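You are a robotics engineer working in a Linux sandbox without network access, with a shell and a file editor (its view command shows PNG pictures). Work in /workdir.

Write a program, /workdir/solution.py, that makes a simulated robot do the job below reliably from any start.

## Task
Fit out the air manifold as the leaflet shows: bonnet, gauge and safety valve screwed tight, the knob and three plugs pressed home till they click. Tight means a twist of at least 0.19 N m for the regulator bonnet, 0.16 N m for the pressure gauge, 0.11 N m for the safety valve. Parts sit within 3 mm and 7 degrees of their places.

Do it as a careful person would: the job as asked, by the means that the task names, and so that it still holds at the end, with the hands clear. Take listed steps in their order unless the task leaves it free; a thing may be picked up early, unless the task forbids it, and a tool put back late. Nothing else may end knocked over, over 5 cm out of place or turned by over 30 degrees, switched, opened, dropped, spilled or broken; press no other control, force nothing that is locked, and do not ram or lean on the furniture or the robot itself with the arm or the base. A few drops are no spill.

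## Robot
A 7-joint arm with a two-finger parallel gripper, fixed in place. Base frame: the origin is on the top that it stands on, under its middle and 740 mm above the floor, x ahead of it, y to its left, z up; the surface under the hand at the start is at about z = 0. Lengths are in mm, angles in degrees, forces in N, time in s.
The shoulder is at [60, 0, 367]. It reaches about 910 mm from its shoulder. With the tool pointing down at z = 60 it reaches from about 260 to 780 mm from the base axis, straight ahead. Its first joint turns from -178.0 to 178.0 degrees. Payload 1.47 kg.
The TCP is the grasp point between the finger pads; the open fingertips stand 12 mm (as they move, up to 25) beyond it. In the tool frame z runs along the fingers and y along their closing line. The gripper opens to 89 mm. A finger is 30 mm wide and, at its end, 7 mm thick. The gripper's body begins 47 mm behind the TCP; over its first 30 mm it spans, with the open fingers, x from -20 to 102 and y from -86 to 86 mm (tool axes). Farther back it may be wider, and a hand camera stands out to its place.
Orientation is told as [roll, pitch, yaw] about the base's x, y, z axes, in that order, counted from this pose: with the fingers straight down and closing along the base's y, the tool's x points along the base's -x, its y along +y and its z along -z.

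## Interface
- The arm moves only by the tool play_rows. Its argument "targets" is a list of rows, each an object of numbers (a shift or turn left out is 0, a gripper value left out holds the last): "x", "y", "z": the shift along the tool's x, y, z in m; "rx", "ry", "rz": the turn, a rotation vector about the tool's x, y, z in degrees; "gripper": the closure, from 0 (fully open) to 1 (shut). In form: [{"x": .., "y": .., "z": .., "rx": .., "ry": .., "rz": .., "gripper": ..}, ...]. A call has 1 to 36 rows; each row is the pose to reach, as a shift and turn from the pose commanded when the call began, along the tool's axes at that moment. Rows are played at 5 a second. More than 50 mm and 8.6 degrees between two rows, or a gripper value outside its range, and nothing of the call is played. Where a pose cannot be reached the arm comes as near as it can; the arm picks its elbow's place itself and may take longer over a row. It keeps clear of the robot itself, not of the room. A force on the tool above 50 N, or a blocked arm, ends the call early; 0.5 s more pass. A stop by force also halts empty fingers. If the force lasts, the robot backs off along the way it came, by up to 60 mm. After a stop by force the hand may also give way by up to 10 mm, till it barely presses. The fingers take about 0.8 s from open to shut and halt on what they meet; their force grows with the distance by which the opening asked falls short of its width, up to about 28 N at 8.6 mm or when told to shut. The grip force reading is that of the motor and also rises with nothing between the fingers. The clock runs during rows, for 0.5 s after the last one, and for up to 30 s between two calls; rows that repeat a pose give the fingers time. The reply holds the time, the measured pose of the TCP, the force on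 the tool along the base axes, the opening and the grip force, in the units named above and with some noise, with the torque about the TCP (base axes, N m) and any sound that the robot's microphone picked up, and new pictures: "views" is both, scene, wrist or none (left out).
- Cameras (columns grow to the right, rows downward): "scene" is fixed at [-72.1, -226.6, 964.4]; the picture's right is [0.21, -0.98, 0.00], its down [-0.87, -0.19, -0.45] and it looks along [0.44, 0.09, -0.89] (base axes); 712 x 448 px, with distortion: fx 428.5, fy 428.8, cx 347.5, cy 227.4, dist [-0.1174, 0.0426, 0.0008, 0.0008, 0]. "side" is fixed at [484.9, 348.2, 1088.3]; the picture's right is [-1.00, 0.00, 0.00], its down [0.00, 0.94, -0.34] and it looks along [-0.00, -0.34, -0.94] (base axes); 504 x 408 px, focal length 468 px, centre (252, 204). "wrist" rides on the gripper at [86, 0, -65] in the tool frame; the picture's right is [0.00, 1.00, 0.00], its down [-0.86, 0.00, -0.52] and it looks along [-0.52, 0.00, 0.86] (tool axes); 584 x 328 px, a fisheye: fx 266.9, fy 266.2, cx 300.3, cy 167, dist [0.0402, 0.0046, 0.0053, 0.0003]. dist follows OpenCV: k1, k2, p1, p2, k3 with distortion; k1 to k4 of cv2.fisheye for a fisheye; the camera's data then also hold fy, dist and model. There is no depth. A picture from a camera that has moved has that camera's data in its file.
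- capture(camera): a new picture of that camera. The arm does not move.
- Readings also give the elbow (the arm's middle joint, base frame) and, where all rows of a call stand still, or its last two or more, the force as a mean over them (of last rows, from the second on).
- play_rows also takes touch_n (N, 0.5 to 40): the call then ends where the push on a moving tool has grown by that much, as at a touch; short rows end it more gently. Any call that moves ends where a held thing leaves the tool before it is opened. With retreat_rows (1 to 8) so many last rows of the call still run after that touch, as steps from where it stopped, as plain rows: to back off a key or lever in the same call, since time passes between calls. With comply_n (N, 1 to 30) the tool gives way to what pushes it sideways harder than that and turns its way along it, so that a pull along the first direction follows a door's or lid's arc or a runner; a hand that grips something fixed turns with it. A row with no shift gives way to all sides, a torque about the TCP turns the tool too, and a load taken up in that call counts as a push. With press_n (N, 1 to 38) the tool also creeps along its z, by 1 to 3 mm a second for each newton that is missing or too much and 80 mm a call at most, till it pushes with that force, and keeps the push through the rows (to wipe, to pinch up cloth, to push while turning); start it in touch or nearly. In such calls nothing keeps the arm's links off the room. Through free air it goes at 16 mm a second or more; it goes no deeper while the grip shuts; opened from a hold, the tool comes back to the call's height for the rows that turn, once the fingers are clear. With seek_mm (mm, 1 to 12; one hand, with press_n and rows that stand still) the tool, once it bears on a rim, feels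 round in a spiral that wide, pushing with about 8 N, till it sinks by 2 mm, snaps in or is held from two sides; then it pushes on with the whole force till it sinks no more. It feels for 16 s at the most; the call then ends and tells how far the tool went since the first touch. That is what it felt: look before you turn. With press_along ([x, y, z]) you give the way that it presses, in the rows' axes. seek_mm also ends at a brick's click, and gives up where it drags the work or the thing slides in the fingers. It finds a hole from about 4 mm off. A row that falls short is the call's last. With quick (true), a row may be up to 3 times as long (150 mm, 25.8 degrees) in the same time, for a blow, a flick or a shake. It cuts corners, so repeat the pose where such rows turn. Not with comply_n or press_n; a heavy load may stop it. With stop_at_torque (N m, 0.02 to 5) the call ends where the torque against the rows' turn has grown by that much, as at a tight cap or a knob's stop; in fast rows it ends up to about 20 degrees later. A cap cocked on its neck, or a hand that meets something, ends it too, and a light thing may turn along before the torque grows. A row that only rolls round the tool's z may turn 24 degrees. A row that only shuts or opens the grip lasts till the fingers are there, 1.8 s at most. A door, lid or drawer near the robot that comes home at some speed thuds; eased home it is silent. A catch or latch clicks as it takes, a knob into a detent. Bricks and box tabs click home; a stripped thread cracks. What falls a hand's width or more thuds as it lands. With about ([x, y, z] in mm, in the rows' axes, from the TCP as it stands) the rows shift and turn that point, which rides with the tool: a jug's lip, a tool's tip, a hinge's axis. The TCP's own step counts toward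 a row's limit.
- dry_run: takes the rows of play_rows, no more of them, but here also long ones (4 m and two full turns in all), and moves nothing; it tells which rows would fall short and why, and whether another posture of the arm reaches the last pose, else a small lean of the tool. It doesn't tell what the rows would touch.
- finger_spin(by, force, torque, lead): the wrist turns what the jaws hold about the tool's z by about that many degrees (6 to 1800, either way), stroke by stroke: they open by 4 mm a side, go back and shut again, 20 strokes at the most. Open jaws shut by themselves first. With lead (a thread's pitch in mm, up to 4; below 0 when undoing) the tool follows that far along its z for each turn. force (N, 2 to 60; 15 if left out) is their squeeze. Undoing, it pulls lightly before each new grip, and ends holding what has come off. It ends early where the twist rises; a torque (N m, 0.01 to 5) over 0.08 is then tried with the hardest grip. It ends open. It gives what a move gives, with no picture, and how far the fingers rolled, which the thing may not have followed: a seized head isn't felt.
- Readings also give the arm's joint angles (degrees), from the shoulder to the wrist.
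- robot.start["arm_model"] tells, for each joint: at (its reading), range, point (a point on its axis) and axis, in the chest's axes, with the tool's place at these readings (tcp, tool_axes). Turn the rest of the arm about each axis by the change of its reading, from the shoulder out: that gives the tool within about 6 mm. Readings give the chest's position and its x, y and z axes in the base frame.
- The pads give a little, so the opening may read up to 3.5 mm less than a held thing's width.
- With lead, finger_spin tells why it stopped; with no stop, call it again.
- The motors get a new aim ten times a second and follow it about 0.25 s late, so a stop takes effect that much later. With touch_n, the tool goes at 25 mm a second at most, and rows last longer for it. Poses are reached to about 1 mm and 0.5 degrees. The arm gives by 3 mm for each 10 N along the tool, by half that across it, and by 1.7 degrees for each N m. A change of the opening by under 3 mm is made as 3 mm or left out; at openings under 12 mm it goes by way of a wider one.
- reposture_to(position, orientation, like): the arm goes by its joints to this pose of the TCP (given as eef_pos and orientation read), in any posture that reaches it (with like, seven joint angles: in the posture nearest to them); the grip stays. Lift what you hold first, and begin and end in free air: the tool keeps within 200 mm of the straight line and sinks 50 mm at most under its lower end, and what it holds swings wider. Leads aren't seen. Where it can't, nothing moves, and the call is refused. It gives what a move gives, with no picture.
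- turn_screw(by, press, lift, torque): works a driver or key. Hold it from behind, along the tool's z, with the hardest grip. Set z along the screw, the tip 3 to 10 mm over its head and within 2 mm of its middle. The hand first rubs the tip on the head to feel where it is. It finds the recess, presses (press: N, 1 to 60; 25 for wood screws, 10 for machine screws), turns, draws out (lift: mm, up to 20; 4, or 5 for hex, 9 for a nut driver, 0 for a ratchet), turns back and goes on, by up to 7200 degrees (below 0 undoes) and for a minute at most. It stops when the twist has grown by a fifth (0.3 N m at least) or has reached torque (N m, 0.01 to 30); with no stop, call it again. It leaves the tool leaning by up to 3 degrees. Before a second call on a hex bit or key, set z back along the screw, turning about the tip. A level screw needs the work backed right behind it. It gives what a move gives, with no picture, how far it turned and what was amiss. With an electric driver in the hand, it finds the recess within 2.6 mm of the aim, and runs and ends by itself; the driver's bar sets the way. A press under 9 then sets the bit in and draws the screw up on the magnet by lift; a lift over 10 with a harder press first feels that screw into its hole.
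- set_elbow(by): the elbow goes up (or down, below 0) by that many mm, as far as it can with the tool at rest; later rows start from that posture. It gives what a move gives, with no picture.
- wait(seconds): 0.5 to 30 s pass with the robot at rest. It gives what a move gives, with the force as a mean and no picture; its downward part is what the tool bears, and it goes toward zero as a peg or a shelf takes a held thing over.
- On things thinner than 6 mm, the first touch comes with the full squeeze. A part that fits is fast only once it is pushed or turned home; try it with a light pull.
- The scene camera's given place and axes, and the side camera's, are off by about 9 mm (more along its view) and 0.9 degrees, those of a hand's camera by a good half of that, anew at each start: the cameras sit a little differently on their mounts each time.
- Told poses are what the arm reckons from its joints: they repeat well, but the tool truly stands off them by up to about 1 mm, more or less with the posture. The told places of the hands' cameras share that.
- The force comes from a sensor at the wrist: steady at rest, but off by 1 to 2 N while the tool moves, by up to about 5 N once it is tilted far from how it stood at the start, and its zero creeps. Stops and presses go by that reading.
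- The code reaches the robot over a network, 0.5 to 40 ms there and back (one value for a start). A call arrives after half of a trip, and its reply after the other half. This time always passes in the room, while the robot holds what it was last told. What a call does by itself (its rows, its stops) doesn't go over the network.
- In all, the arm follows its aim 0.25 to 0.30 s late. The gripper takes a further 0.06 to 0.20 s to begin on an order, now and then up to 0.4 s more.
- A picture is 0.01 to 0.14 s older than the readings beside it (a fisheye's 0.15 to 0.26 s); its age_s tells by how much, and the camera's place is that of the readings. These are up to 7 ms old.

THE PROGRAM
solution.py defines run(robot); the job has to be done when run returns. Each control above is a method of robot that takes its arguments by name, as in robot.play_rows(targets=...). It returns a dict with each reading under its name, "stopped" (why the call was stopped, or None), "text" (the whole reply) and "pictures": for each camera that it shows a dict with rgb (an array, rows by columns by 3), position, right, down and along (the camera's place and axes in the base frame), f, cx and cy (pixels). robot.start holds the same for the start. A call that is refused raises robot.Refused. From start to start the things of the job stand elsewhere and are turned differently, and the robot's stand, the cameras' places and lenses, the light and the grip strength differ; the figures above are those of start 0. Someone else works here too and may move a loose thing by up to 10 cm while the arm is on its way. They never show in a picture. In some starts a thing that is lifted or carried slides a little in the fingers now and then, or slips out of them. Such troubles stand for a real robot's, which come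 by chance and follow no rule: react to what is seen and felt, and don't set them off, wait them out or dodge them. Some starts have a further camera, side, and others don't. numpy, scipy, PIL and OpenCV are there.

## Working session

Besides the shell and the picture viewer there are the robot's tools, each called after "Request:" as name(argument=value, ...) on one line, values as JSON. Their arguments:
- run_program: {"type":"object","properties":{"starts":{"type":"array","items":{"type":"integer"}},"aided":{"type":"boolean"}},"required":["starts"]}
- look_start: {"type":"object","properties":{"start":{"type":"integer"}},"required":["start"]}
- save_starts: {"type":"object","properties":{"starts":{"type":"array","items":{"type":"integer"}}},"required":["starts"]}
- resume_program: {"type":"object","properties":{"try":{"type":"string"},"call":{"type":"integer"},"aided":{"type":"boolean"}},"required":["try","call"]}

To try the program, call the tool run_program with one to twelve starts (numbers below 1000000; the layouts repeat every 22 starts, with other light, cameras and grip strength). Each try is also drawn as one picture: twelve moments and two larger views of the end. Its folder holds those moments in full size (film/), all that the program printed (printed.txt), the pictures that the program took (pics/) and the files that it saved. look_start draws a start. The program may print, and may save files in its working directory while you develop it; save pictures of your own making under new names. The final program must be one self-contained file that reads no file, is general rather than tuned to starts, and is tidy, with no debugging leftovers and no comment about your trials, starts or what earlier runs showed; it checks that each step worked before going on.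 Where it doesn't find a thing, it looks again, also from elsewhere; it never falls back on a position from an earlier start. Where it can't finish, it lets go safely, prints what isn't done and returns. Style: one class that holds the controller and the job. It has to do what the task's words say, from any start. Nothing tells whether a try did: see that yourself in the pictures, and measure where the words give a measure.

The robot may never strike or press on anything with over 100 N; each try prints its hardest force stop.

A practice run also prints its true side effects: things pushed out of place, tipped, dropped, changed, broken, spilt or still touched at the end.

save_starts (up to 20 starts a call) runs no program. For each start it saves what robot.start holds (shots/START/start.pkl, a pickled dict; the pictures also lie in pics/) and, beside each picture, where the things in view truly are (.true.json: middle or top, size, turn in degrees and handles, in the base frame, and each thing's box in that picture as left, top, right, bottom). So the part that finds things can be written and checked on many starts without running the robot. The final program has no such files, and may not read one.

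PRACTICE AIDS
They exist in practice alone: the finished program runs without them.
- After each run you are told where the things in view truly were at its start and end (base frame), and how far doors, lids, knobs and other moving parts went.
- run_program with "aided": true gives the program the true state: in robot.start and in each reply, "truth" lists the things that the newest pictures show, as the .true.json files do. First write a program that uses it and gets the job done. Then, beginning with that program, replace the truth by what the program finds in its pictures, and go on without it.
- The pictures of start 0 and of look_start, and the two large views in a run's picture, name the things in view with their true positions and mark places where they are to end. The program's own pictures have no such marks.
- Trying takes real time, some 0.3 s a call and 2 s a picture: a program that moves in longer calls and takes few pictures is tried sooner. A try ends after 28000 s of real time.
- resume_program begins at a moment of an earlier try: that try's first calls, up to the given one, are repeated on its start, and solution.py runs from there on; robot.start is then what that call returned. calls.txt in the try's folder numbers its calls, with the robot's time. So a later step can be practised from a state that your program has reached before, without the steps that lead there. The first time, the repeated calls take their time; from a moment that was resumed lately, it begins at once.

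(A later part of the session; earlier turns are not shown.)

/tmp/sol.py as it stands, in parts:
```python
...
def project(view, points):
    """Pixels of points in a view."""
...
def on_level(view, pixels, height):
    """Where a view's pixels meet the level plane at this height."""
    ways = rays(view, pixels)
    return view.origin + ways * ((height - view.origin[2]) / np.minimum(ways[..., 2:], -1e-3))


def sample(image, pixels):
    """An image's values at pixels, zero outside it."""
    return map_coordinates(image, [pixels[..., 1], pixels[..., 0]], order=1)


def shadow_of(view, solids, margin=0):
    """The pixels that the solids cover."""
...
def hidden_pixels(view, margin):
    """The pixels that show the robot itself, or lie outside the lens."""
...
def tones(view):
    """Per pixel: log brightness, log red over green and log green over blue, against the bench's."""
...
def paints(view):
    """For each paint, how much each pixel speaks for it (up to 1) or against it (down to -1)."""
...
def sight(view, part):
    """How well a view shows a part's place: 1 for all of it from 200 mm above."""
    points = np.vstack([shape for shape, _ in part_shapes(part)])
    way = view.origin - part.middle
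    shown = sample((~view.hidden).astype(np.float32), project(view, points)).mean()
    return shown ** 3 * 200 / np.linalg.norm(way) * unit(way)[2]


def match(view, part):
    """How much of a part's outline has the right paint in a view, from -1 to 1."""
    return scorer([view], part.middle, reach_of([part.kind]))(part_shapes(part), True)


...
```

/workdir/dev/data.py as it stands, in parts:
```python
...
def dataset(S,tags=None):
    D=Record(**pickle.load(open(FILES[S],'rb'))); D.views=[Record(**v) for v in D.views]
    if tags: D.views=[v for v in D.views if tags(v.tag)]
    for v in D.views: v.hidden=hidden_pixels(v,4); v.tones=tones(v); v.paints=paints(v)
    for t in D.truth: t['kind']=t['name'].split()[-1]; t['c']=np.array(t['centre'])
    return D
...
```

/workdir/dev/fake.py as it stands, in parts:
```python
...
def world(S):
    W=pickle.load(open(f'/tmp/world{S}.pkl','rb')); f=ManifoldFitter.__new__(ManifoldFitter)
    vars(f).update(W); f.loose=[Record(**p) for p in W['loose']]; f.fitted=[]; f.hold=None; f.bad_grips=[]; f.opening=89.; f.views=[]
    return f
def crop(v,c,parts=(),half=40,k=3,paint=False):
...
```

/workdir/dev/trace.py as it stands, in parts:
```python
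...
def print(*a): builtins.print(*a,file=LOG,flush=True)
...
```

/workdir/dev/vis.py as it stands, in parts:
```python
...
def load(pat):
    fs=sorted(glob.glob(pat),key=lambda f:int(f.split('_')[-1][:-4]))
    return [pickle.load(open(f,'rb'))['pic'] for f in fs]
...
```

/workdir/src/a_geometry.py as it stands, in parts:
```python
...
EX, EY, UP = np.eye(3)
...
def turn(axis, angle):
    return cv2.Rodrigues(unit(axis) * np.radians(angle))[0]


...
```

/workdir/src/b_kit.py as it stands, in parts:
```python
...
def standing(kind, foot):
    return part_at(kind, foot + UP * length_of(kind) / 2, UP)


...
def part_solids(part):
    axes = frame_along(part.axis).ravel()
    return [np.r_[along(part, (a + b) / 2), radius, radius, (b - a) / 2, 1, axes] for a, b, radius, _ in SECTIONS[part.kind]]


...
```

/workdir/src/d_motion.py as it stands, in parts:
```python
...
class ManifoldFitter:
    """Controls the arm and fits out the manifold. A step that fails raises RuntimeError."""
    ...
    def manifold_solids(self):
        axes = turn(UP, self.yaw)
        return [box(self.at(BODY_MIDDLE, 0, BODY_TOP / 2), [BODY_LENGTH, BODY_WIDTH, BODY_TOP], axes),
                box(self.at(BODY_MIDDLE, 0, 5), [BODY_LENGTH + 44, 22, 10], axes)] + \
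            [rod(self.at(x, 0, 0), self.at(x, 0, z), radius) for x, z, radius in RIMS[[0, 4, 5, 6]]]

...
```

View /workdir/runs/017_start0/film.png

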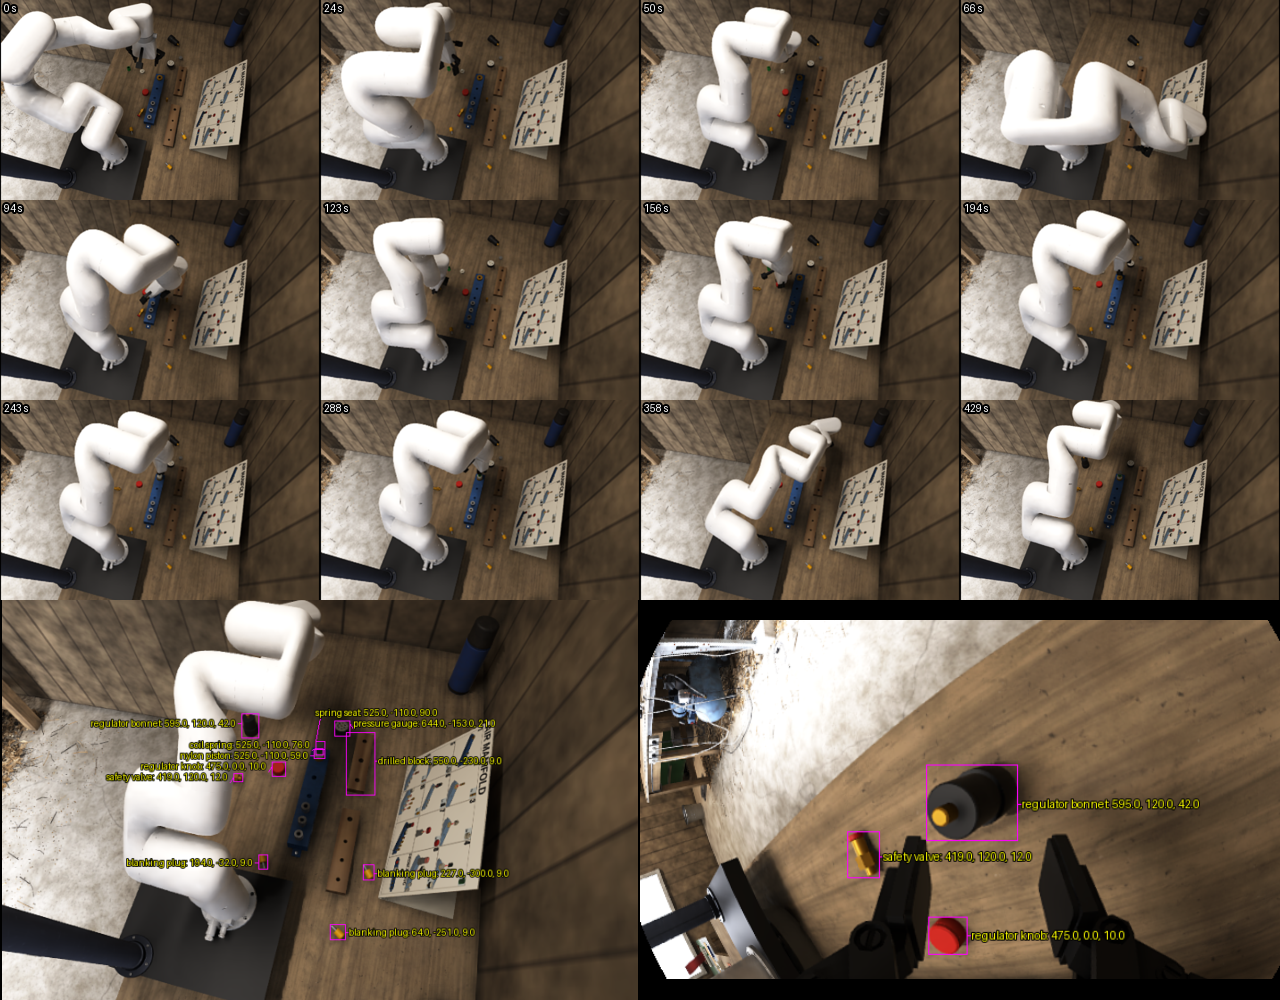

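```bash
cd /workdir; python3 -c "
from PIL import Image
import glob
fs=sorted(glob.glob('runs/017_start0/pics/*wrist.png'))[-6:]
print(fs)
W=Image.new('RGB',(584*3,328*2))
for i,f in enumerate(fs): W.paste(Image.open(f),(584*(i%3),328*(i//3)))
W.save('/tmp/a.png')
"; cat shots/0/pics/*scene*.true.json | head -c 3000; ls shots/0 shots/0/pics
```

```text
['runs/017_start0/pics/305_wrist.png', 'runs/017_start0/pics/309_wrist.png', 'runs/017_start0/pics/319_wrist.png', 'runs/017_start0/pics/322_wrist.png', 'runs/017_start0/pics/326_wrist.png', 'runs/017_start0/pics/329_wrist.png']
{"time_s": 0.0, "things": [{"name": "valve poppet", "centre": [406.0, -177.0, 18.0], "size": [12.0, 12.0, 36.0], "yaw": -11.0, "tilt": 0, "foot_top_z": [0.0, 36.0], "box": [369, 218, 374, 229]}, {"name": "nylon piston", "centre": [567.0, 6.0, 13.0], "size": [28.0, 28.0, 26.0], "yaw": -9.0, "tilt": 0, "foot_top_z": [0.0, 26.0], "box": [311, 155, 322, 167]}, {"name": "coil spring", "centre": [568.0, 90.0, 14.0], "size": [20.0, 20.0, 28.0], "yaw": -77.0, "tilt": 0, "foot_top_z": [0.0, 28.0], "box": [282, 148, 291, 160]}, {"name": "spring seat", "centre": [720.0, -205.0, 9.0], "size": [24.0, 24.0, 18.0], "yaw": -56.0, "tilt": 0, "foot_top_z": [0.0, 18.0], "box": [398, 125, 407, 134]}, {"name": "regulator bonnet", "centre": [842.0, -142.0, 21.0], "size": [45.0, 45.0, 84.0], "yaw": -124.0, "tilt": 95, "foot_top_z": [-5.0, 47.0], "box": [372, 77, 399, 103]}, {"name": "regulator knob", "centre": [431.0, -48.0, 10.0], "size": [39.0, 39.0, 20.0], "yaw": -147.0, "tilt": 0, "foot_top_z": [0.0, 20.0], "box": [316, 199, 331, 216]}, {"name": "pressure gauge", "centre": [644.0, -153.0, 21.0], "size": [44.0, 44.0, 41.0], "yaw": -179.0, "tilt": 0, "foot_top_z": [0.0, 41.0], "box": [372, 135, 389, 152]}, {"name": "safety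 valve", "centre": [306.0, -55.0, 11.0], "size": [23.0, 23.0, 52.0], "yaw": 162.0, "tilt": 94, "foot_top_z": [-2.0, 25.0], "box": [305, 242, 322, 262]}, {"name": "blanking plug", "centre": [194.0, -32.0, 9.0], "size": [18.0, 18.0, 39.0], "yaw": -152.0, "tilt": 90, "foot_top_z": [0.0, 18.0], "box": [287, 285, 297, 301]}, {"name": "blanking plug", "centre": [64.0, -251.0, 9.0], "size": [18.0, 18.0, 39.0], "yaw": 57.0, "tilt": 90, "foot_top_z": [0.0, 18.0], "box": [367, 363, 384, 380]}, {"name": "blanking plug", "centre": [227.0, -300.0, 9.0], "size": [18.0, 18.0, 39.0], "yaw": -51.0, "tilt": 90, "foot_top_z": [-2.0, 19.0], "box": [404, 296, 416, 313]}, {"name": "drilled block", "centre": [550.0, -230.0, 9.0], "size": [200.0, 50.0, 18.0], "yaw": 180.0, "tilt": 0, "foot_top_z": [0.0, 18.0], "box": [385, 148, 417, 218]}, {"name": "plug block", "centre": [270.0, -230.0, 12.0], "size": [230.0, 50.0, 24.0], "yaw": 180.0, "tilt": 0, "foot_top_z": [0.0, 24.0], "box": [362, 233, 401, 331]}, {"name": "leaflet", "centre": [368.0, -449.0, 133.0], "size": [420.0, 193.0, 265.0], "yaw": 176.0, "tilt": 0, "foot_top_z": [0.0, 265.0], "box": [421, 131, 552, 359]}]}shots/0:
pics
start.pkl

shots/0/pics:
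000_scene.json
000_scene.png
000_scene.true.json
000_side.json
000_side.png
000_side.true.json
000_wrist.json
000_wrist.png
000_wrist.true.json
```

View /tmp/a.png

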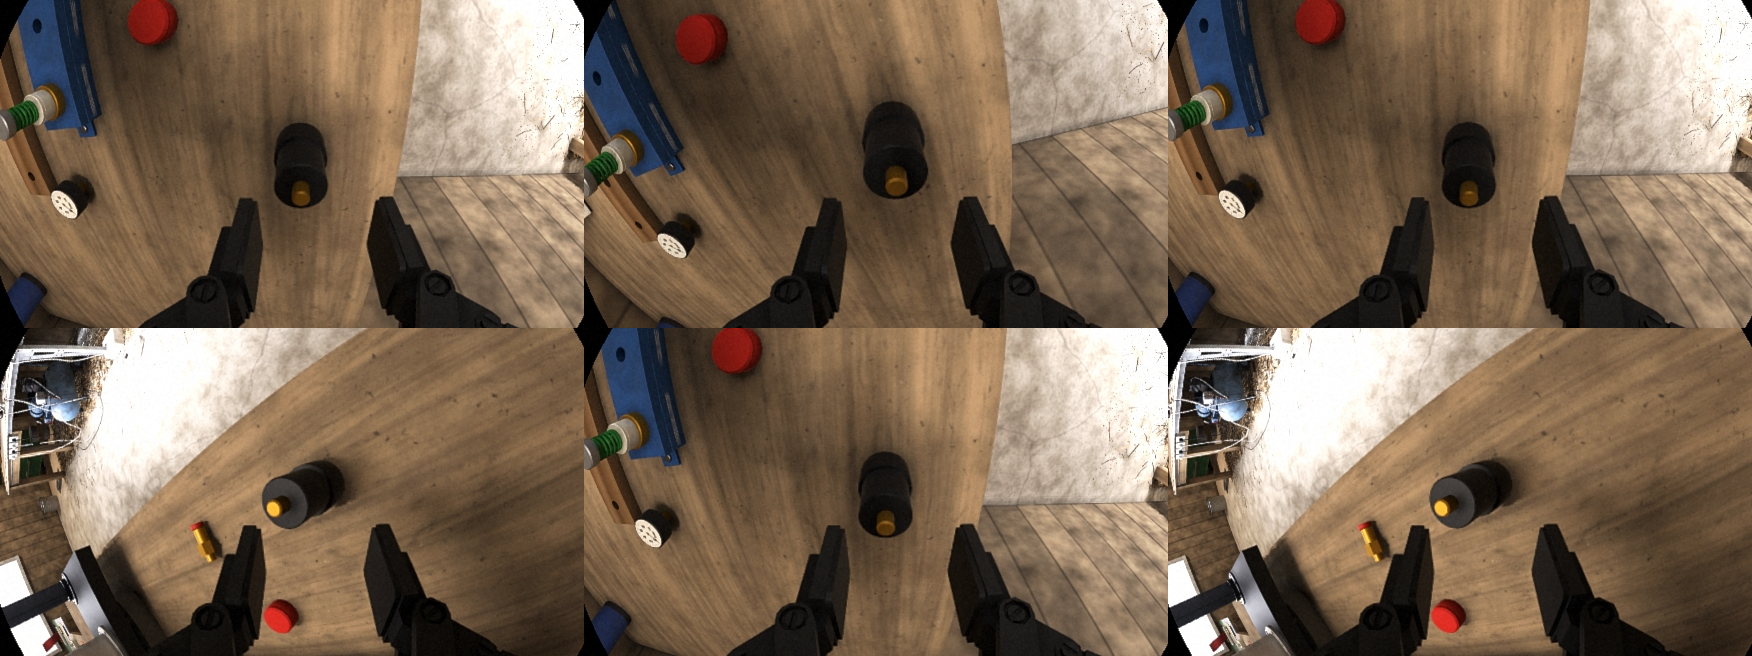

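```bash
cd /workdir; cat dev/fake.py; python3 -c "
import pickle,numpy as np
np.set_printoptions(precision=1,suppress=True)
s=pickle.load(open('runs/017_start0/state.pkl','rb'))
for p in s['loose']: print(p['kind'],p['middle'],p['axis'],p.get('match'),p.get('sight'))
print(len(s['views']))
"; head -60 runs/017_start0/log.txt
```

```text
from data import *
def fake(D):
    f=ManifoldFitter.__new__(ManifoldFitter)
    f.origin,f.yaw,f.mount_error,f.told_mount=D.origin,D.yaw,D.mount_error,D.told_mount
    f.leaflet,f.bounds,f.blocks,f.loose,f.fitted=[],[],[],[],[]; f.hold=None; f.bad_grips=[]; f.opening=89.
    f.views=[v for v in D.views if v.tag in('find','high')]
    assert f.place_leaflet()
    f.blocks=fit_blocks([v for v in D.views if v.tag in('find','high','calib','survey')],f.at(122,0,0))
    return f
def world(S):
    W=pickle.load(open(f'/tmp/world{S}.pkl','rb')); f=ManifoldFitter.__new__(ManifoldFitter)
    vars(f).update(W); f.loose=[Record(**p) for p in W['loose']]; f.fitted=[]; f.hold=None; f.bad_grips=[]; f.opening=89.; f.views=[]
    return f
def crop(v,c,parts=(),half=40,k=3,paint=False):
    px=project(v,np.array(c,float)); s=v.focal[0]/np.linalg.norm(c-v.origin); z=k/s
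    M=np.c_[np.eye(2)*z,half*k-px*z]
    im=cv2.warpAffine(paintpic(v) if paint else v.rgb[...,::-1].copy(),M,(2*half*k,)*2,flags=cv2.INTER_CUBIC)
    for p in parts:
        for pts,_ in part_shapes(p):
            cv2.polylines(im,[cv2.convexHull(np.int32((project(v,pts)*z+M[:,2])*16))],True,(255,255,0),1,cv2.LINE_AA,4)
    return im
plug [  63.  -251.5    9. ] [-0.5 -0.8  0. ] 0.8210582440050067 0.582973907396989
plug [ 226.6 -299.7    9. ] [-0.8 -0.6  0. ] 0.8391183501129703 0.5609626144960654
plug [193.7 -32.    9. ] [0.9 0.5 0. ] 0.8592184083782006 0.9669333086864568
knob [475.1   0.6  10. ] [0. 0. 1.] 0.9243612902412643 1.0981515028408497
valve [419.2 120.   11.5] [-0.   1.  -0.1] 0.861106400145791 0.732137177149032
gauge [ 644.  -154.2   20.5] [-0. -0.  1.] 0.8889585809934798 0.2892922548991857
gauge [557.4 120.1  20.5] [-0.  0. -1.] 0.5072642180266204 0.6612983220304686
bonnet [594.1 120.4  41. ] [0. 0. 1.] 0.3724133141593105 1.0
45
#0-6 t10 find_manifold() -> None
#6-15 t20 find_leaflet() -> None
#15-42 t60 calibrate() -> None
#42-61 t84 survey() -> None
#61-61 t84 plan(<valve [306.4 -54.9  11.5] ax[-95  31  -7] m0.84> [ 395.  -109.8   -0.2] 100) -> (<grip sl110 w23.0 c33 tipH32> <at [309.3 -49.3  34.9] q[  -5    6    0  156  -16   39 -149] op28.0 c35> <at [414.9 119.3  35.7] q[  17   13    0  148   48   21 -119] op37.0 c24>)
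#61-61 t84 hemmed_in(<valve [306.4 -54.9  11.5] ax[-95  31  -7] m0.84> 7) -> True
    TRUE [306.0, -55.0, 11.0] d[ 0.1 -0.2  0.5] tilt 94
#61-67 t98 inspect(<valve [306.4 -54.9  11.5] ax[-95  31  -7] m0.84>) -> <valve [306.1 -55.2  11.5] ax[-95  31  -7] m0.83>
#67-67 t98 plan(<valve [306.1 -55.2  11.5] ax[-95  31  -7] m0.83> None 100) -> (<grip sl110 w23.0 c33 tipH32> <at [309.  -49.6  34.9] q[  -5    6    0  156  -16   39 -149] op28.0 c36> <at [414.9 119.3  35.7] q[  17   13    0  148   48   21 -119] op37.0 c27>)
#69-71 t105 last_look -> ([0.1 0.1 0. ] R)
    held w 22.8 TRUE [306.0, -56.0, 71.0] d[0.6 0.2 0.1] tilt 94 expect tilt 94
#67-77 t114 take -> None
    held w 22.8 TRUE [415.0, 120.0, 71.0] d[-0.5 -0.1  0.3] tilt 94 expect tilt 94
#77-84 t125 put_down -> None
#84 t125 plan(<knob [430.9 -47.6  10. ] ax[  0   0 100] m0.70> [ 525.  -109.7   -0.2] 100) RAISED RuntimeError('no grip fits the knob')
#84-84 t125 hemmed_in(<knob [430.9 -47.6  10. ] ax[  0   0 100] m0.70> 5) -> True
    TRUE [431.0, -48.0, 10.0] d[-0.1 -0.1  0. ] tilt 0
#84-90 t135 inspect(<knob [431.  -48.7  10. ] ax[  0   0 100] m0.94>) -> <knob [430.9 -48.1  10. ] ax[  0   0 100] m0.86>
#90-90 t135 plan(<knob [430.9 -48.1  10. ] ax[  0   0 100] m0.86> None 100) -> (<grip sl10 w39.0 c8 tipH8> <at [431.7 -51.4  31.2] q[ -10   15    0  144   21   27 -134] op53.0 c6> <at [476.6  -2.7  31.2] q[  -3   21    0  135   16   31 -137] op53.0 c39>)
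#92-94 t141 last_look -> ([ 0.3 -0.1  0. ] R)
    held w 38.0 TRUE [431.0, -48.0, 70.0] d[ 0.4 -0.6  0.1] tilt 0 expect tilt 0
#90-100 t149 take -> None
    held w 38.0 TRUE [475.0, 1.0, 70.0] d[0.3 0.3 0. ] tilt 0 expect tilt 0
#100-107 t159 put_down -> None
    TRUE [406.0, -177.0, 18.0] d[0.4 0.6 0. ] tilt 0
#107-113 t166 inspect(<poppet [ 406.7 -176.8   18. ] ax[  0   0 100] m0.93>) -> <poppet [ 406.4 -176.4   18. ] ax[  0   0 100] m0.71>
#113-113 t166 plan(<poppet [ 406.4 -176.4   18. ] ax[  0   0 100] m0.71> [ 525.  -109.7   -0.2] 100) -> (<grip sl0 w12 c24 tipH28> <at [ 406.4 -176.4   52.9] q[ -27   11    0  146    0   23 -147] op26 c9> <final [ 525.  -109.7   74.7] q[ -13   21    0  127    0   32 -103] op26 c8>)
#115-117 t171 last_look -> ([-0.1 -0.2  0. ] R)
    held w 12.0 TRUE [406.0, -177.0, 78.0] d[ 0.3 -0.1 -0.2] tilt 1 expect tilt 0
#113-123 t179 take -> None
    held w 12.0 TRUE [525.0, -109.0, 90.0] d[ 0.3 -0.7 -0.6] tilt 1 expect tilt 0
    probe [ 525.  -109.7] dz -0.2 F [-0.1, -0.1, 0.7] True
#123-132 t193 put_in -> None
#132-137 t201 touch_top(<poppet [ 525.  -109.7   39.8] ax[  0   0 100] m0.00>) -> 0.31
poppet excess 0.3102802971105376
#107-138 t202 fit(poppet 0) -> None
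    TRUE [567.0, 6.0, 13.0] d[0.  0.2 0. ] tilt 0
#138-144 t210 inspect(<piston [567.9   7.7  13. ] ax[  0   0 100] m0.67>) -> <piston [567.    6.2  13. ] ax[  0   0 100] m0.65>
#144-144 t210 plan(<piston [567.    6.2  13. ] ax[  0   0 100] m0.65> [ 525.  -109.7   -0.2] 100) -> (<grip sl0 w28 c5 tipH5> <at [567.    6.2  29.7] q[   1   30    0  120    0   30 -134] op42 c6> <final [ 525.  -109.7   75.5] q[ -13   21    0  127    0   32 -133] op42 c12>)
#146-148 t217 last_look -> ([ 0.2 -0.1  0. ] R)
    held w 27.6 TRUE [566.0, 6.0, 73.0] d[0.9 0.  0.3] tilt 0 expect tilt 0
#144-154 t225 take -> None
    held w 27.6 TRUE [525.0, -109.0, 108.0] d[ 0.  -0.3  0.5] tilt 0 expect tilt 0
    probe [ 525.  -109.7] dz 0.7 F [0.1, 0.0, 0.5] True
#154-163 t239 put_in -> None
#163-168 t247 touch_top(<piston [ 525.  -109.7   58.8] ax[  0   0 100] m0.00>) -> 0.11
piston excess 0.11028029711053478
#138-169 t248 fit(piston 0) -> None
    TRUE [568.0, 90.0, 14.0] d[-0.9  0.4  0. ] tilt 0
#169-175 t256 inspect(<spring [567.3  90.8  14. ] ax[  0   0 100] m0.85>) -> <spring [567.1  90.4  14. ] ax[  0   0 100] m0.90>
#175-175 t256 plan(<spring [567.1  90.4  14. ] ax[  0   0 100] m0.90> [ 525.  -109.7   -0.2] 100) -> (<grip sl0 w20 c1 tipH7> <at [567.1  90.4  32. ] q[  10   31    0  118    0   31 -155] op34 c3> <final [ 525.  -109.7   93.7] q[ -13   19    0  127    0   35 -148] op34 c6>)
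#177-179 t260 last_look -> ([0. 0. 0.] R)
    held w 20.5 TRUE [567.0, 90.0, 74.0] d[-0.3 -0.2 -0.3] tilt 0 expect tilt 0
#175-185 t268 take -> None
    held w 20.5 TRUE [525.0, -110.0, 126.0] d[-0.1  0.2 -0.7] tilt 0 expect tilt 0
    probe [ 525.  -109.7] dz -0.0 F [-0.1, -0.1, 0.7] True
#185-194 t281 put_in -> None
#194-199 t289 touch_top(<spring [ 525.  -109.7   75.8] ax[  0   0 100] m0.00>) -> 0.11
spring excess 0.11028029711053478
#169-200 t290 fit(spring 0) -> None
```

```bash
cd /workdir; cat dev/data.py; cat > dev/state.py <<'E'
import sys,pickle,glob
sys.path.insert(0,'/workdir/dev')
from fake import *
def state(run):
    s=pickle.load(open(glob.glob(f'/workdir/runs/{run}*/state.pkl')[0],'rb')); f=ManifoldFitter.__new__(ManifoldFitter)
    vars(f).update(s); f.loose=[Record(**p) for p in s['loose']]; f.fitted=[]; f.hold=None; f.bad_grips=[]; f.opening=89.
    f.views=[Record(**v) for v in s['views']]
    return f
def ready(v):
    v.hidden=hidden_pixels(v,4); v.tones=tones(v); v.paints=paints(v); return v
E
cat > /tmp/t8.py <<'E'
import sys; sys.path.insert(0,'/workdir/dev')
from state import *
f=state('017')
b=standing('bonnet',np.array([595,120,0.]))
rows=[]
for v in f.views[-7:]:
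    ready(v)
    a=crop(v,b.middle,[b],60,2); 
    v2=Record(**vars(v)); v2.rgb=np.dstack([np.uint8((v.paints[k]+1)*127) for k in('dark','grey','yellow')])
    v3=Record(**vars(v)); v3.rgb=np.uint8(np.clip(v.tones*[60,300,300]+128,0,255))
    v4=Record(**vars(v)); v4.rgb=np.uint8(255*(v.rgb/255.)**0.45)
    rows.append(np.vstack([a,crop(v4,b.middle,[],60,2),crop(v2,b.middle,[],60,2),crop(v3,b.middle,[],60,2)]))
    print(match(v,b), sample(v.tones[...,0],project(v,b.middle[None])),sample(v.tones[...,1],project(v,b.middle[None])),sample(v.tones[...,2],project(v,b.middle[None])))
cv2.imwrite('/tmp/a.png',np.hstack(rows))
E
python3 /tmp/t8.py
```

```text
import sys,glob,pickle,time; sys.path.insert(0,'/workdir')
import numpy as np
np.set_printoptions(precision=2,suppress=True,linewidth=200)
import glob as _g
SRC=''.join(open(f).read() for f in sorted(_g.glob('/workdir/src/*.py')))
open('/tmp/sol.py','w').write(SRC); sys.path.insert(0,'/tmp')
from sol import *
FILES={int(f.split('start')[1].split('/')[0]):f for f in glob.glob('/workdir/runs/01[456]_start*/data.pkl')}
STARTS=sorted(FILES,key=lambda s:s%22)
def dataset(S,tags=None):
    D=Record(**pickle.load(open(FILES[S],'rb'))); D.views=[Record(**v) for v in D.views]
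    if tags: D.views=[v for v in D.views if tags(v.tag)]
    for v in D.views: v.hidden=hidden_pixels(v,4); v.tones=tones(v); v.paints=paints(v)
    for t in D.truth: t['kind']=t['name'].split()[-1]; t['c']=np.array(t['centre'])
    return D
def at(D,x,y,z): return D.origin+turn(UP,D.yaw)@np.array([x,y,z],float)
def rectify(v,c,half,k,img=None):
    g=level_grid(c,half,1/k,c[2])[::-1]; uv=project(v,g).astype(np.float32)
    return cv2.remap(v.rgb[...,::-1].copy() if img is None else img,uv[...,0],uv[...,1],cv2.INTER_LINEAR)
def sheet(ims,n,f='/tmp/o.png'):
    ims=list(ims)
    while len(ims)%n: ims.append(ims[0]*0)
    cv2.imwrite(f,np.vstack([np.hstack(ims[i:i+n]) for i in range(0,len(ims),n)]))

PC=dict(yellow=(0,220,255),red=(0,0,255),green=(0,200,0),blue=(255,0,0),light=(255,255,255),dark=(255,0,255),brown=(0,90,160))
def paintpic(v):
    im=np.zeros(v.rgb.shape,np.float32)
    for k,c in PC.items(): im+=np.clip(v.paints[k],0,1)[...,None]*c
    im[v.hidden]=60
    return im.clip(0,255).astype(np.uint8)
0.1750267091410309 [1.43] [-0.16] [-0.26]
0.9051034451009279 [-0.78] [0.] [-0.21]
0.8893062711103512 [-0.91] [-0.02] [-0.21]
0.901613346446644 [-1.01] [-0.03] [-0.33]
0.15835822565379598 [1.51] [-0.17] [-0.26]
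0.8920059182526441 [-0.86] [-0.17] [-0.13]
0.1840038200020072 [1.42] [-0.15] [-0.3]
```

View /tmp/a.png

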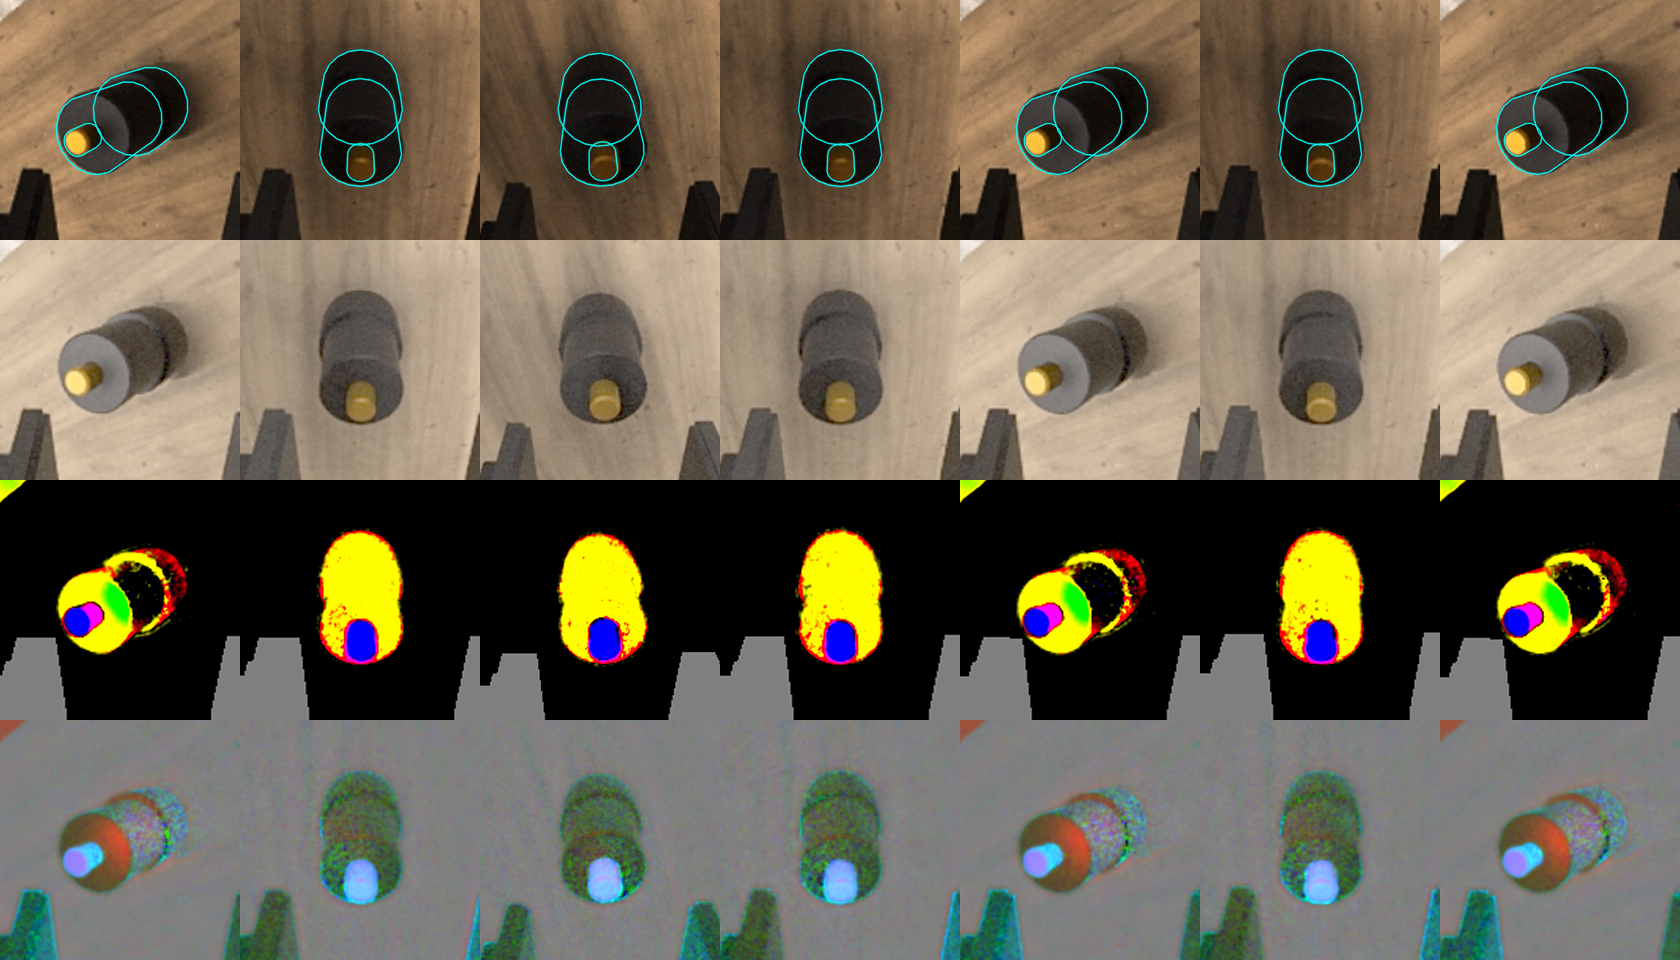

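```bash
cd /workdir; cat > /tmp/t9.py <<'E'
import sys; sys.path.insert(0,'/workdir/dev')
from state import *
def wide(view):
    rgb = cv2.GaussianBlur(view.rgb.astype(np.float32), (0, 0), 0.6) + 3
    b=np.log(rgb.mean(2))
    w=np.exp(-0.5 * (cv2.blur(view.tones[..., 1:], (3, 3)) ** 2).sum(-1) / 0.045 ** 2) * ~view.hidden
    return b-cv2.GaussianBlur(b*w,(0,0),40)/(cv2.GaussianBlur(w,(0,0),40)+1e-3),w
for S in STARTS:
    D=dataset(S); W=world(S)
    bon=[p for p in W.loose if p.kind=='bonnet']
    A=[];B=[]
    for v in D.views[::2]:
        b,w=wide(v)
        rows, columns = np.indices(b.shape)
        sp=on_level(v,np.stack([columns,rows],-1),0); loc=(sp-W.origin)@turn(UP,W.yaw)
        kit=(np.abs(loc[...,0]-100)<450)&(np.abs(loc[...,1])<200)&~v.hidden
        obj=shadow_of(v,W.manifold_solids()+W.leaflet[:1]+[s for p in W.loose for s in part_solids(p)],5)
        A.append(b[kit&~obj&(w>0.3)])
        if bon and sight(v,bon[0])>0.3:
            m=cv2.erode(shadow_of(v,part_solids(bon[0])[:2]).astype(np.uint8),np.ones((5,5)))>0
            B.append(b[m&(w>0.1)])
    A=np.concatenate(A);B=np.concatenate(B+[[0]])
    print(S%22,np.percentile(A,[0.01,0.1,1]),len(B),np.percentile(B,[10,50,90]))
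E
python3 /tmp/t9.py
```

```text
0 [-1.32 -1.07 -0.7 ] 466 [-1.63 -1.05 -0.04]
1 [-1.32 -1.04 -0.52] 118 [-1.37 -0.49 -0.08]
2 [-1.34 -1.08 -0.66] 85 [-1.73 -0.89 -0.14]
3 [-1.57 -1.3  -0.87] 299 [-2.94 -2.17 -0.73]
4 [-1.61 -1.17 -0.54] 328 [-2.06 -1.67 -1.05]
5 [-1.34 -1.08 -0.67] 615 [-2.45 -1.63 -1.21]
6 [-1.58 -1.2  -0.78] 376 [-2.01 -1.79 -1.39]
7 [-1.47 -1.18 -0.73] 86 [-2.27 -1.87 -1.62]
8 [-1.31 -0.96 -0.55] 268 [-1.6  -1.09 -0.37]
9 [-1.67 -1.13 -0.75] 582 [-2.1  -1.47 -0.98]
10 [-1.28 -1.03 -0.65] 194 [-1.7  -1.43 -1.01]
11 [-1.41 -1.04 -0.56] 172 [-1.66 -1.02 -0.18]
12 [-1.24 -0.93 -0.54] 912 [-1.77 -1.39 -0.88]
13 [-1.45 -0.96 -0.55] 373 [-0.8  -0.24  0.03]
14 [-1.39 -1.12 -0.64] 1004 [-2.   -1.81 -1.1 ]
15 [-1.37 -1.16 -0.68] 489 [-1.53 -1.37 -0.45]
16 [-1.59 -1.19 -0.6 ] 546 [-2.29 -1.89 -1.37]
17 [-1.58 -1.16 -0.82] 147 [-1.72 -1.23 -0.59]
18 [-1.38 -1.06 -0.56] 319 [-2.6  -1.9  -0.59]
19 [-1.55 -1.11 -0.55] 157 [-2.64 -2.15 -1.49]
20 [-1.53 -1.13 -0.69] 468 [-2.24 -1.62 -0.97]
21 [-1.58 -1.26 -0.81] 298 [-2.08 -1.73 -1.14]
```

```bash
cd /workdir; ls -la /tmp/*.py dev; for f in /tmp/t4.py /tmp/t5.py /tmp/t6.py; do echo "== $f"; cat $f; done
```

```text
-rw-r--r-- 1 agent agent   986 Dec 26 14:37 /tmp/a.py
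-rw-r--r-- 1 agent agent   572 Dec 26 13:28 /tmp/m2.py
-rw-r--r-- 1 agent agent   424 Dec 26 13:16 /tmp/mont.py
-rw-r--r-- 1 agent agent 84867 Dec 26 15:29 /tmp/sol.py
-rw-r--r-- 1 agent agent   585 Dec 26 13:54 /tmp/t.py
-rw-r--r-- 1 agent agent   199 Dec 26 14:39 /tmp/t1.py
-rw-r--r-- 1 agent agent  1022 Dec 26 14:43 /tmp/t2.py
-rw-r--r-- 1 agent agent  1537 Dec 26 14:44 /tmp/t3.py
-rw-r--r-- 1 agent agent  2160 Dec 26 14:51 /tmp/t4.py
-rw-r--r-- 1 agent agent   826 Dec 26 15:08 /tmp/t5.py
-rw-r--r-- 1 agent agent  1585 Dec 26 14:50 /tmp/t6.py
-rw-r--r-- 1 agent agent  1441 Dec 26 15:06 /tmp/t7.py
-rw-r--r-- 1 agent agent  1467 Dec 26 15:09 /tmp/t7b.py
-rw-r--r-- 1 agent agent   783 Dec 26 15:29 /tmp/t8.py
-rw-r--r-- 1 agent agent  1174 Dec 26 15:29 /tmp/t9.py
-rw-r--r-- 1 agent agent   462 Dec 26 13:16 /tmp/tr.py

dev:
total 80
drwxr-xr-x 2 agent agent 4096 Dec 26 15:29 .
drwxr-xr-x 8 agent agent 4096 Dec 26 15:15 ..
-rw-r--r-- 1 agent agent 5982 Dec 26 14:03 base.py
-rw-r--r-- 1 agent agent 2530 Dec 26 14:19 collect.py
-rw-r--r-- 1 agent agent 1597 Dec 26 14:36 data.py
-rw-r--r-- 1 agent agent 1074 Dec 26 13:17 e1.py
-rw-r--r-- 1 agent agent 1290 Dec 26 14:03 e10.py
-rw-r--r-- 1 agent agent 1136 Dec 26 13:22 e2.py
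-rw-r--r-- 1 agent agent 1371 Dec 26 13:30 e3.py
-rw-r--r-- 1 agent agent 1429 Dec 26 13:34 e4.py
-rw-r--r-- 1 agent agent  779 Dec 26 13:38 e5.py
-rw-r--r-- 1 agent agent 1980 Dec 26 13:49 e6.py
-rw-r--r-- 1 agent agent 1081 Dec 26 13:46 e7.py
-rw-r--r-- 1 agent agent  945 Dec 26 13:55 e8.py
-rw-r--r-- 1 agent agent 1942 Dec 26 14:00 e9.py
-rw-r--r-- 1 agent agent 1203 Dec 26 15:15 fake.py
-rw-r--r-- 1 agent agent  487 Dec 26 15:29 state.py
-rw-r--r-- 1 agent agent 3668 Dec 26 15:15 trace.py
-rw-r--r-- 1 agent agent 4004 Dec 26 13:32 vis.py
== /tmp/t4.py
import sys; sys.path.insert(0,'/workdir/dev')
from fake import *
from multiprocessing import Pool
def one(S):
    out=[]; res=[]
    D=dataset(S,lambda t:t.split()[-1] in SECTIONS or t in('survey','calib')); f=world(S); f.loose=[]
    for v in D.views:
        if v.tag=='survey': f.scan(v)
    n0=' '.join(sorted(p.kind[:3] for p in f.loose))
    for v in D.views:
        k=v.tag.split()[-1]; c=on_level(v,v.centre,15)
        T=[t for t in v.truth if t['name']==v.tag]
        if not T: continue
        t=min(T,key=lambda t:np.linalg.norm(t['centre']-c)); tc=np.array(t['centre'])
        f.scan(v)
        p=min(f.loose,key=lambda p:np.linalg.norm(p.middle-tc))
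        paint=[a for a in TELLTALES if p.kind in TELLTALES[a][1]][0]
        others=[w for w in D.views if 20<np.degrees(np.arccos(min(1,unit(w.origin-tc)@unit(v.origin-tc))))<50]
        w=max(others,key=lambda w:sight(w,p)); vs=[f.cleared(w),f.cleared(v)]
        spot=min(patches(vs[-1],paint,50),key=lambda s:np.linalg.norm(s-p.middle))
        p=fit_resting(TELLTALES[paint][1],vs,spot)
        t0=time.time(); q=fit_freely(paint,vs,spot); dt=time.time()-t0
        e=p.middle-tc; tilt=np.degrees(np.arccos(p.axis[2]))
        res.append((k,np.linalg.norm(e[:2]),p.match,q.score/p.score,dt))
        fr=q.score>1.1*p.score
        if p.kind!=k or np.linalg.norm(e)>3 or abs(tilt-t['tilt'])>6 or fr:
            out.append(f"  {k}->{p.kind} at {tc} err {e} tilt {t['tilt']}->{tilt:.0f} match {p.match:.2f} sight {sight(w,p):.2f}"+('' if not fr else f" FREE {q.kind} x{q.score/p.score:.2f} err {q.middle-tc} tilt {np.degrees(np.arccos(q.axis[2])):.0f} match {q.match:.2f}"))
    n1=' '.join(sorted(p.kind[:3] for p in f.loose)); ok='bon gau kno pis plu plu plu pop sea spr val'
    return '\n'.join([f"S{S} L{S%22} "+('' if n0==ok else n0)+' | '+('' if n1==ok else n1)]+out),res
R=[]
with Pool(2) as p:
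    for r,res in p.imap(one,STARTS): print(r,flush=True); R+=res
for k in SECTIONS:
    a=np.array([r[1:] for r in R if r[0]==k]); print(k,len(a),'err',np.percentile(a[:,0],[50,90,100]),'match',np.percentile(a[:,1],[0,10,50]),'free',np.percentile(a[:,2],[50,90]),a[:,3].mean().round(1))
== /tmp/t5.py
import sys; sys.path.insert(0,'/workdir/dev')
from fake import *
ims=[]
for S,k,c in [(28,'plug',(168,338,9)),(7,'valve',(170,462,12)),(31,'plug',(257,393,9)),(37,'valve',(486,126,12)),(38,'plug',(362,212,9)),(42,'plug',(401,79,9)),(43,'plug',(303,85,9))]:
    D=dataset(S,lambda t:t.split()[-1]==k); f=world(S); c=np.array(c,float)
    v=min(D.views,key=lambda v:np.linalg.norm(on_level(v,v.centre,15)-c))
    im=crop(v,c,f.loose,70,3)
    s=v.focal[0]/np.linalg.norm(c-v.origin); z=3/s
    for b in f.blocks:
        for piece in outlines(b,300):
            cv2.polylines(im,[np.int32((project(v,piece[:4])-project(v,c))*z+210)],True,(0,0,255))
    p=min(f.loose,key=lambda p:np.linalg.norm(p.middle-c))
    print(S,clearance(np.vstack([s for s,_ in part_shapes(p)]),f.solids(but=p)).min())
    ims.append(im)
sheet(ims,4)
== /tmp/t6.py
import sys; sys.path.insert(0,'/workdir/dev')
from fake import *
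from multiprocessing import Pool
def one(S):
    D=dataset(S,lambda t:t.split()[-1] in ('piston','seat','bonnet','gauge') or t=='survey'); R=[]
    for v in D.views:
        c=on_level(v,v.centre,15)
        for t in v.truth:
            k=t['name'].split()[-1]; tc=np.array(t['centre'])
            if k not in('piston','seat','bonnet','gauge') or np.linalg.norm(tc-c)>150 or (k!='bonnet' and t['tilt']%180>2): continue
            r=dict(piston=11,seat=9,bonnet=10,gauge=17)[k]; z=dict(piston=16,seat=18,bonnet=30,gauge=41)[k]
            g=level_grid(tc,r,1.5,z).reshape(-1,3); g=g[np.linalg.norm(g[:,:2]-tc[:2],axis=1)<r]; px=project(v,g)
            if sample(v.hidden.astype(np.float32),px).max()>0 or sample(np.ones(v.hidden.shape),px).min()<.9: continue
            b,r_,y=[sample(v.tones[...,i],px) for i in range(3)]
            R.append((k,v.tag=='survey',np.median(b),np.median(r_+y),np.median(r_-y),S))
    return R
with Pool(2) as p: R=sum(p.map(one,STARTS),[])
im=np.full((600,900,3),255,np.uint8)
col=dict(piston=(0,0,255),seat=(0,160,0),bonnet=(0,0,0),gauge=(255,0,0))
for k,s,b,w,d,S in R: cv2.circle(im,(int(450+b*200),int(100-w*600)),4,col[k],1 if s else -1)
for b in np.arange(-2,2.1,.5): cv2.line(im,(int(450+b*200),0),(int(450+b*200),600),(200,200,200)); cv2.putText(im,str(b),(int(450+b*200),590),0,.5,(0,0,0))
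for w in np.arange(-.8,.1,.1): cv2.line(im,(0,int(100-w*600)),(900,int(100-w*600)),(200,200,200)); cv2.putText(im,'%.1f'%w,(0,int(100-w*600)),0,.5,(0,0,0))
cv2.imwrite('/tmp/o.png',im)
```

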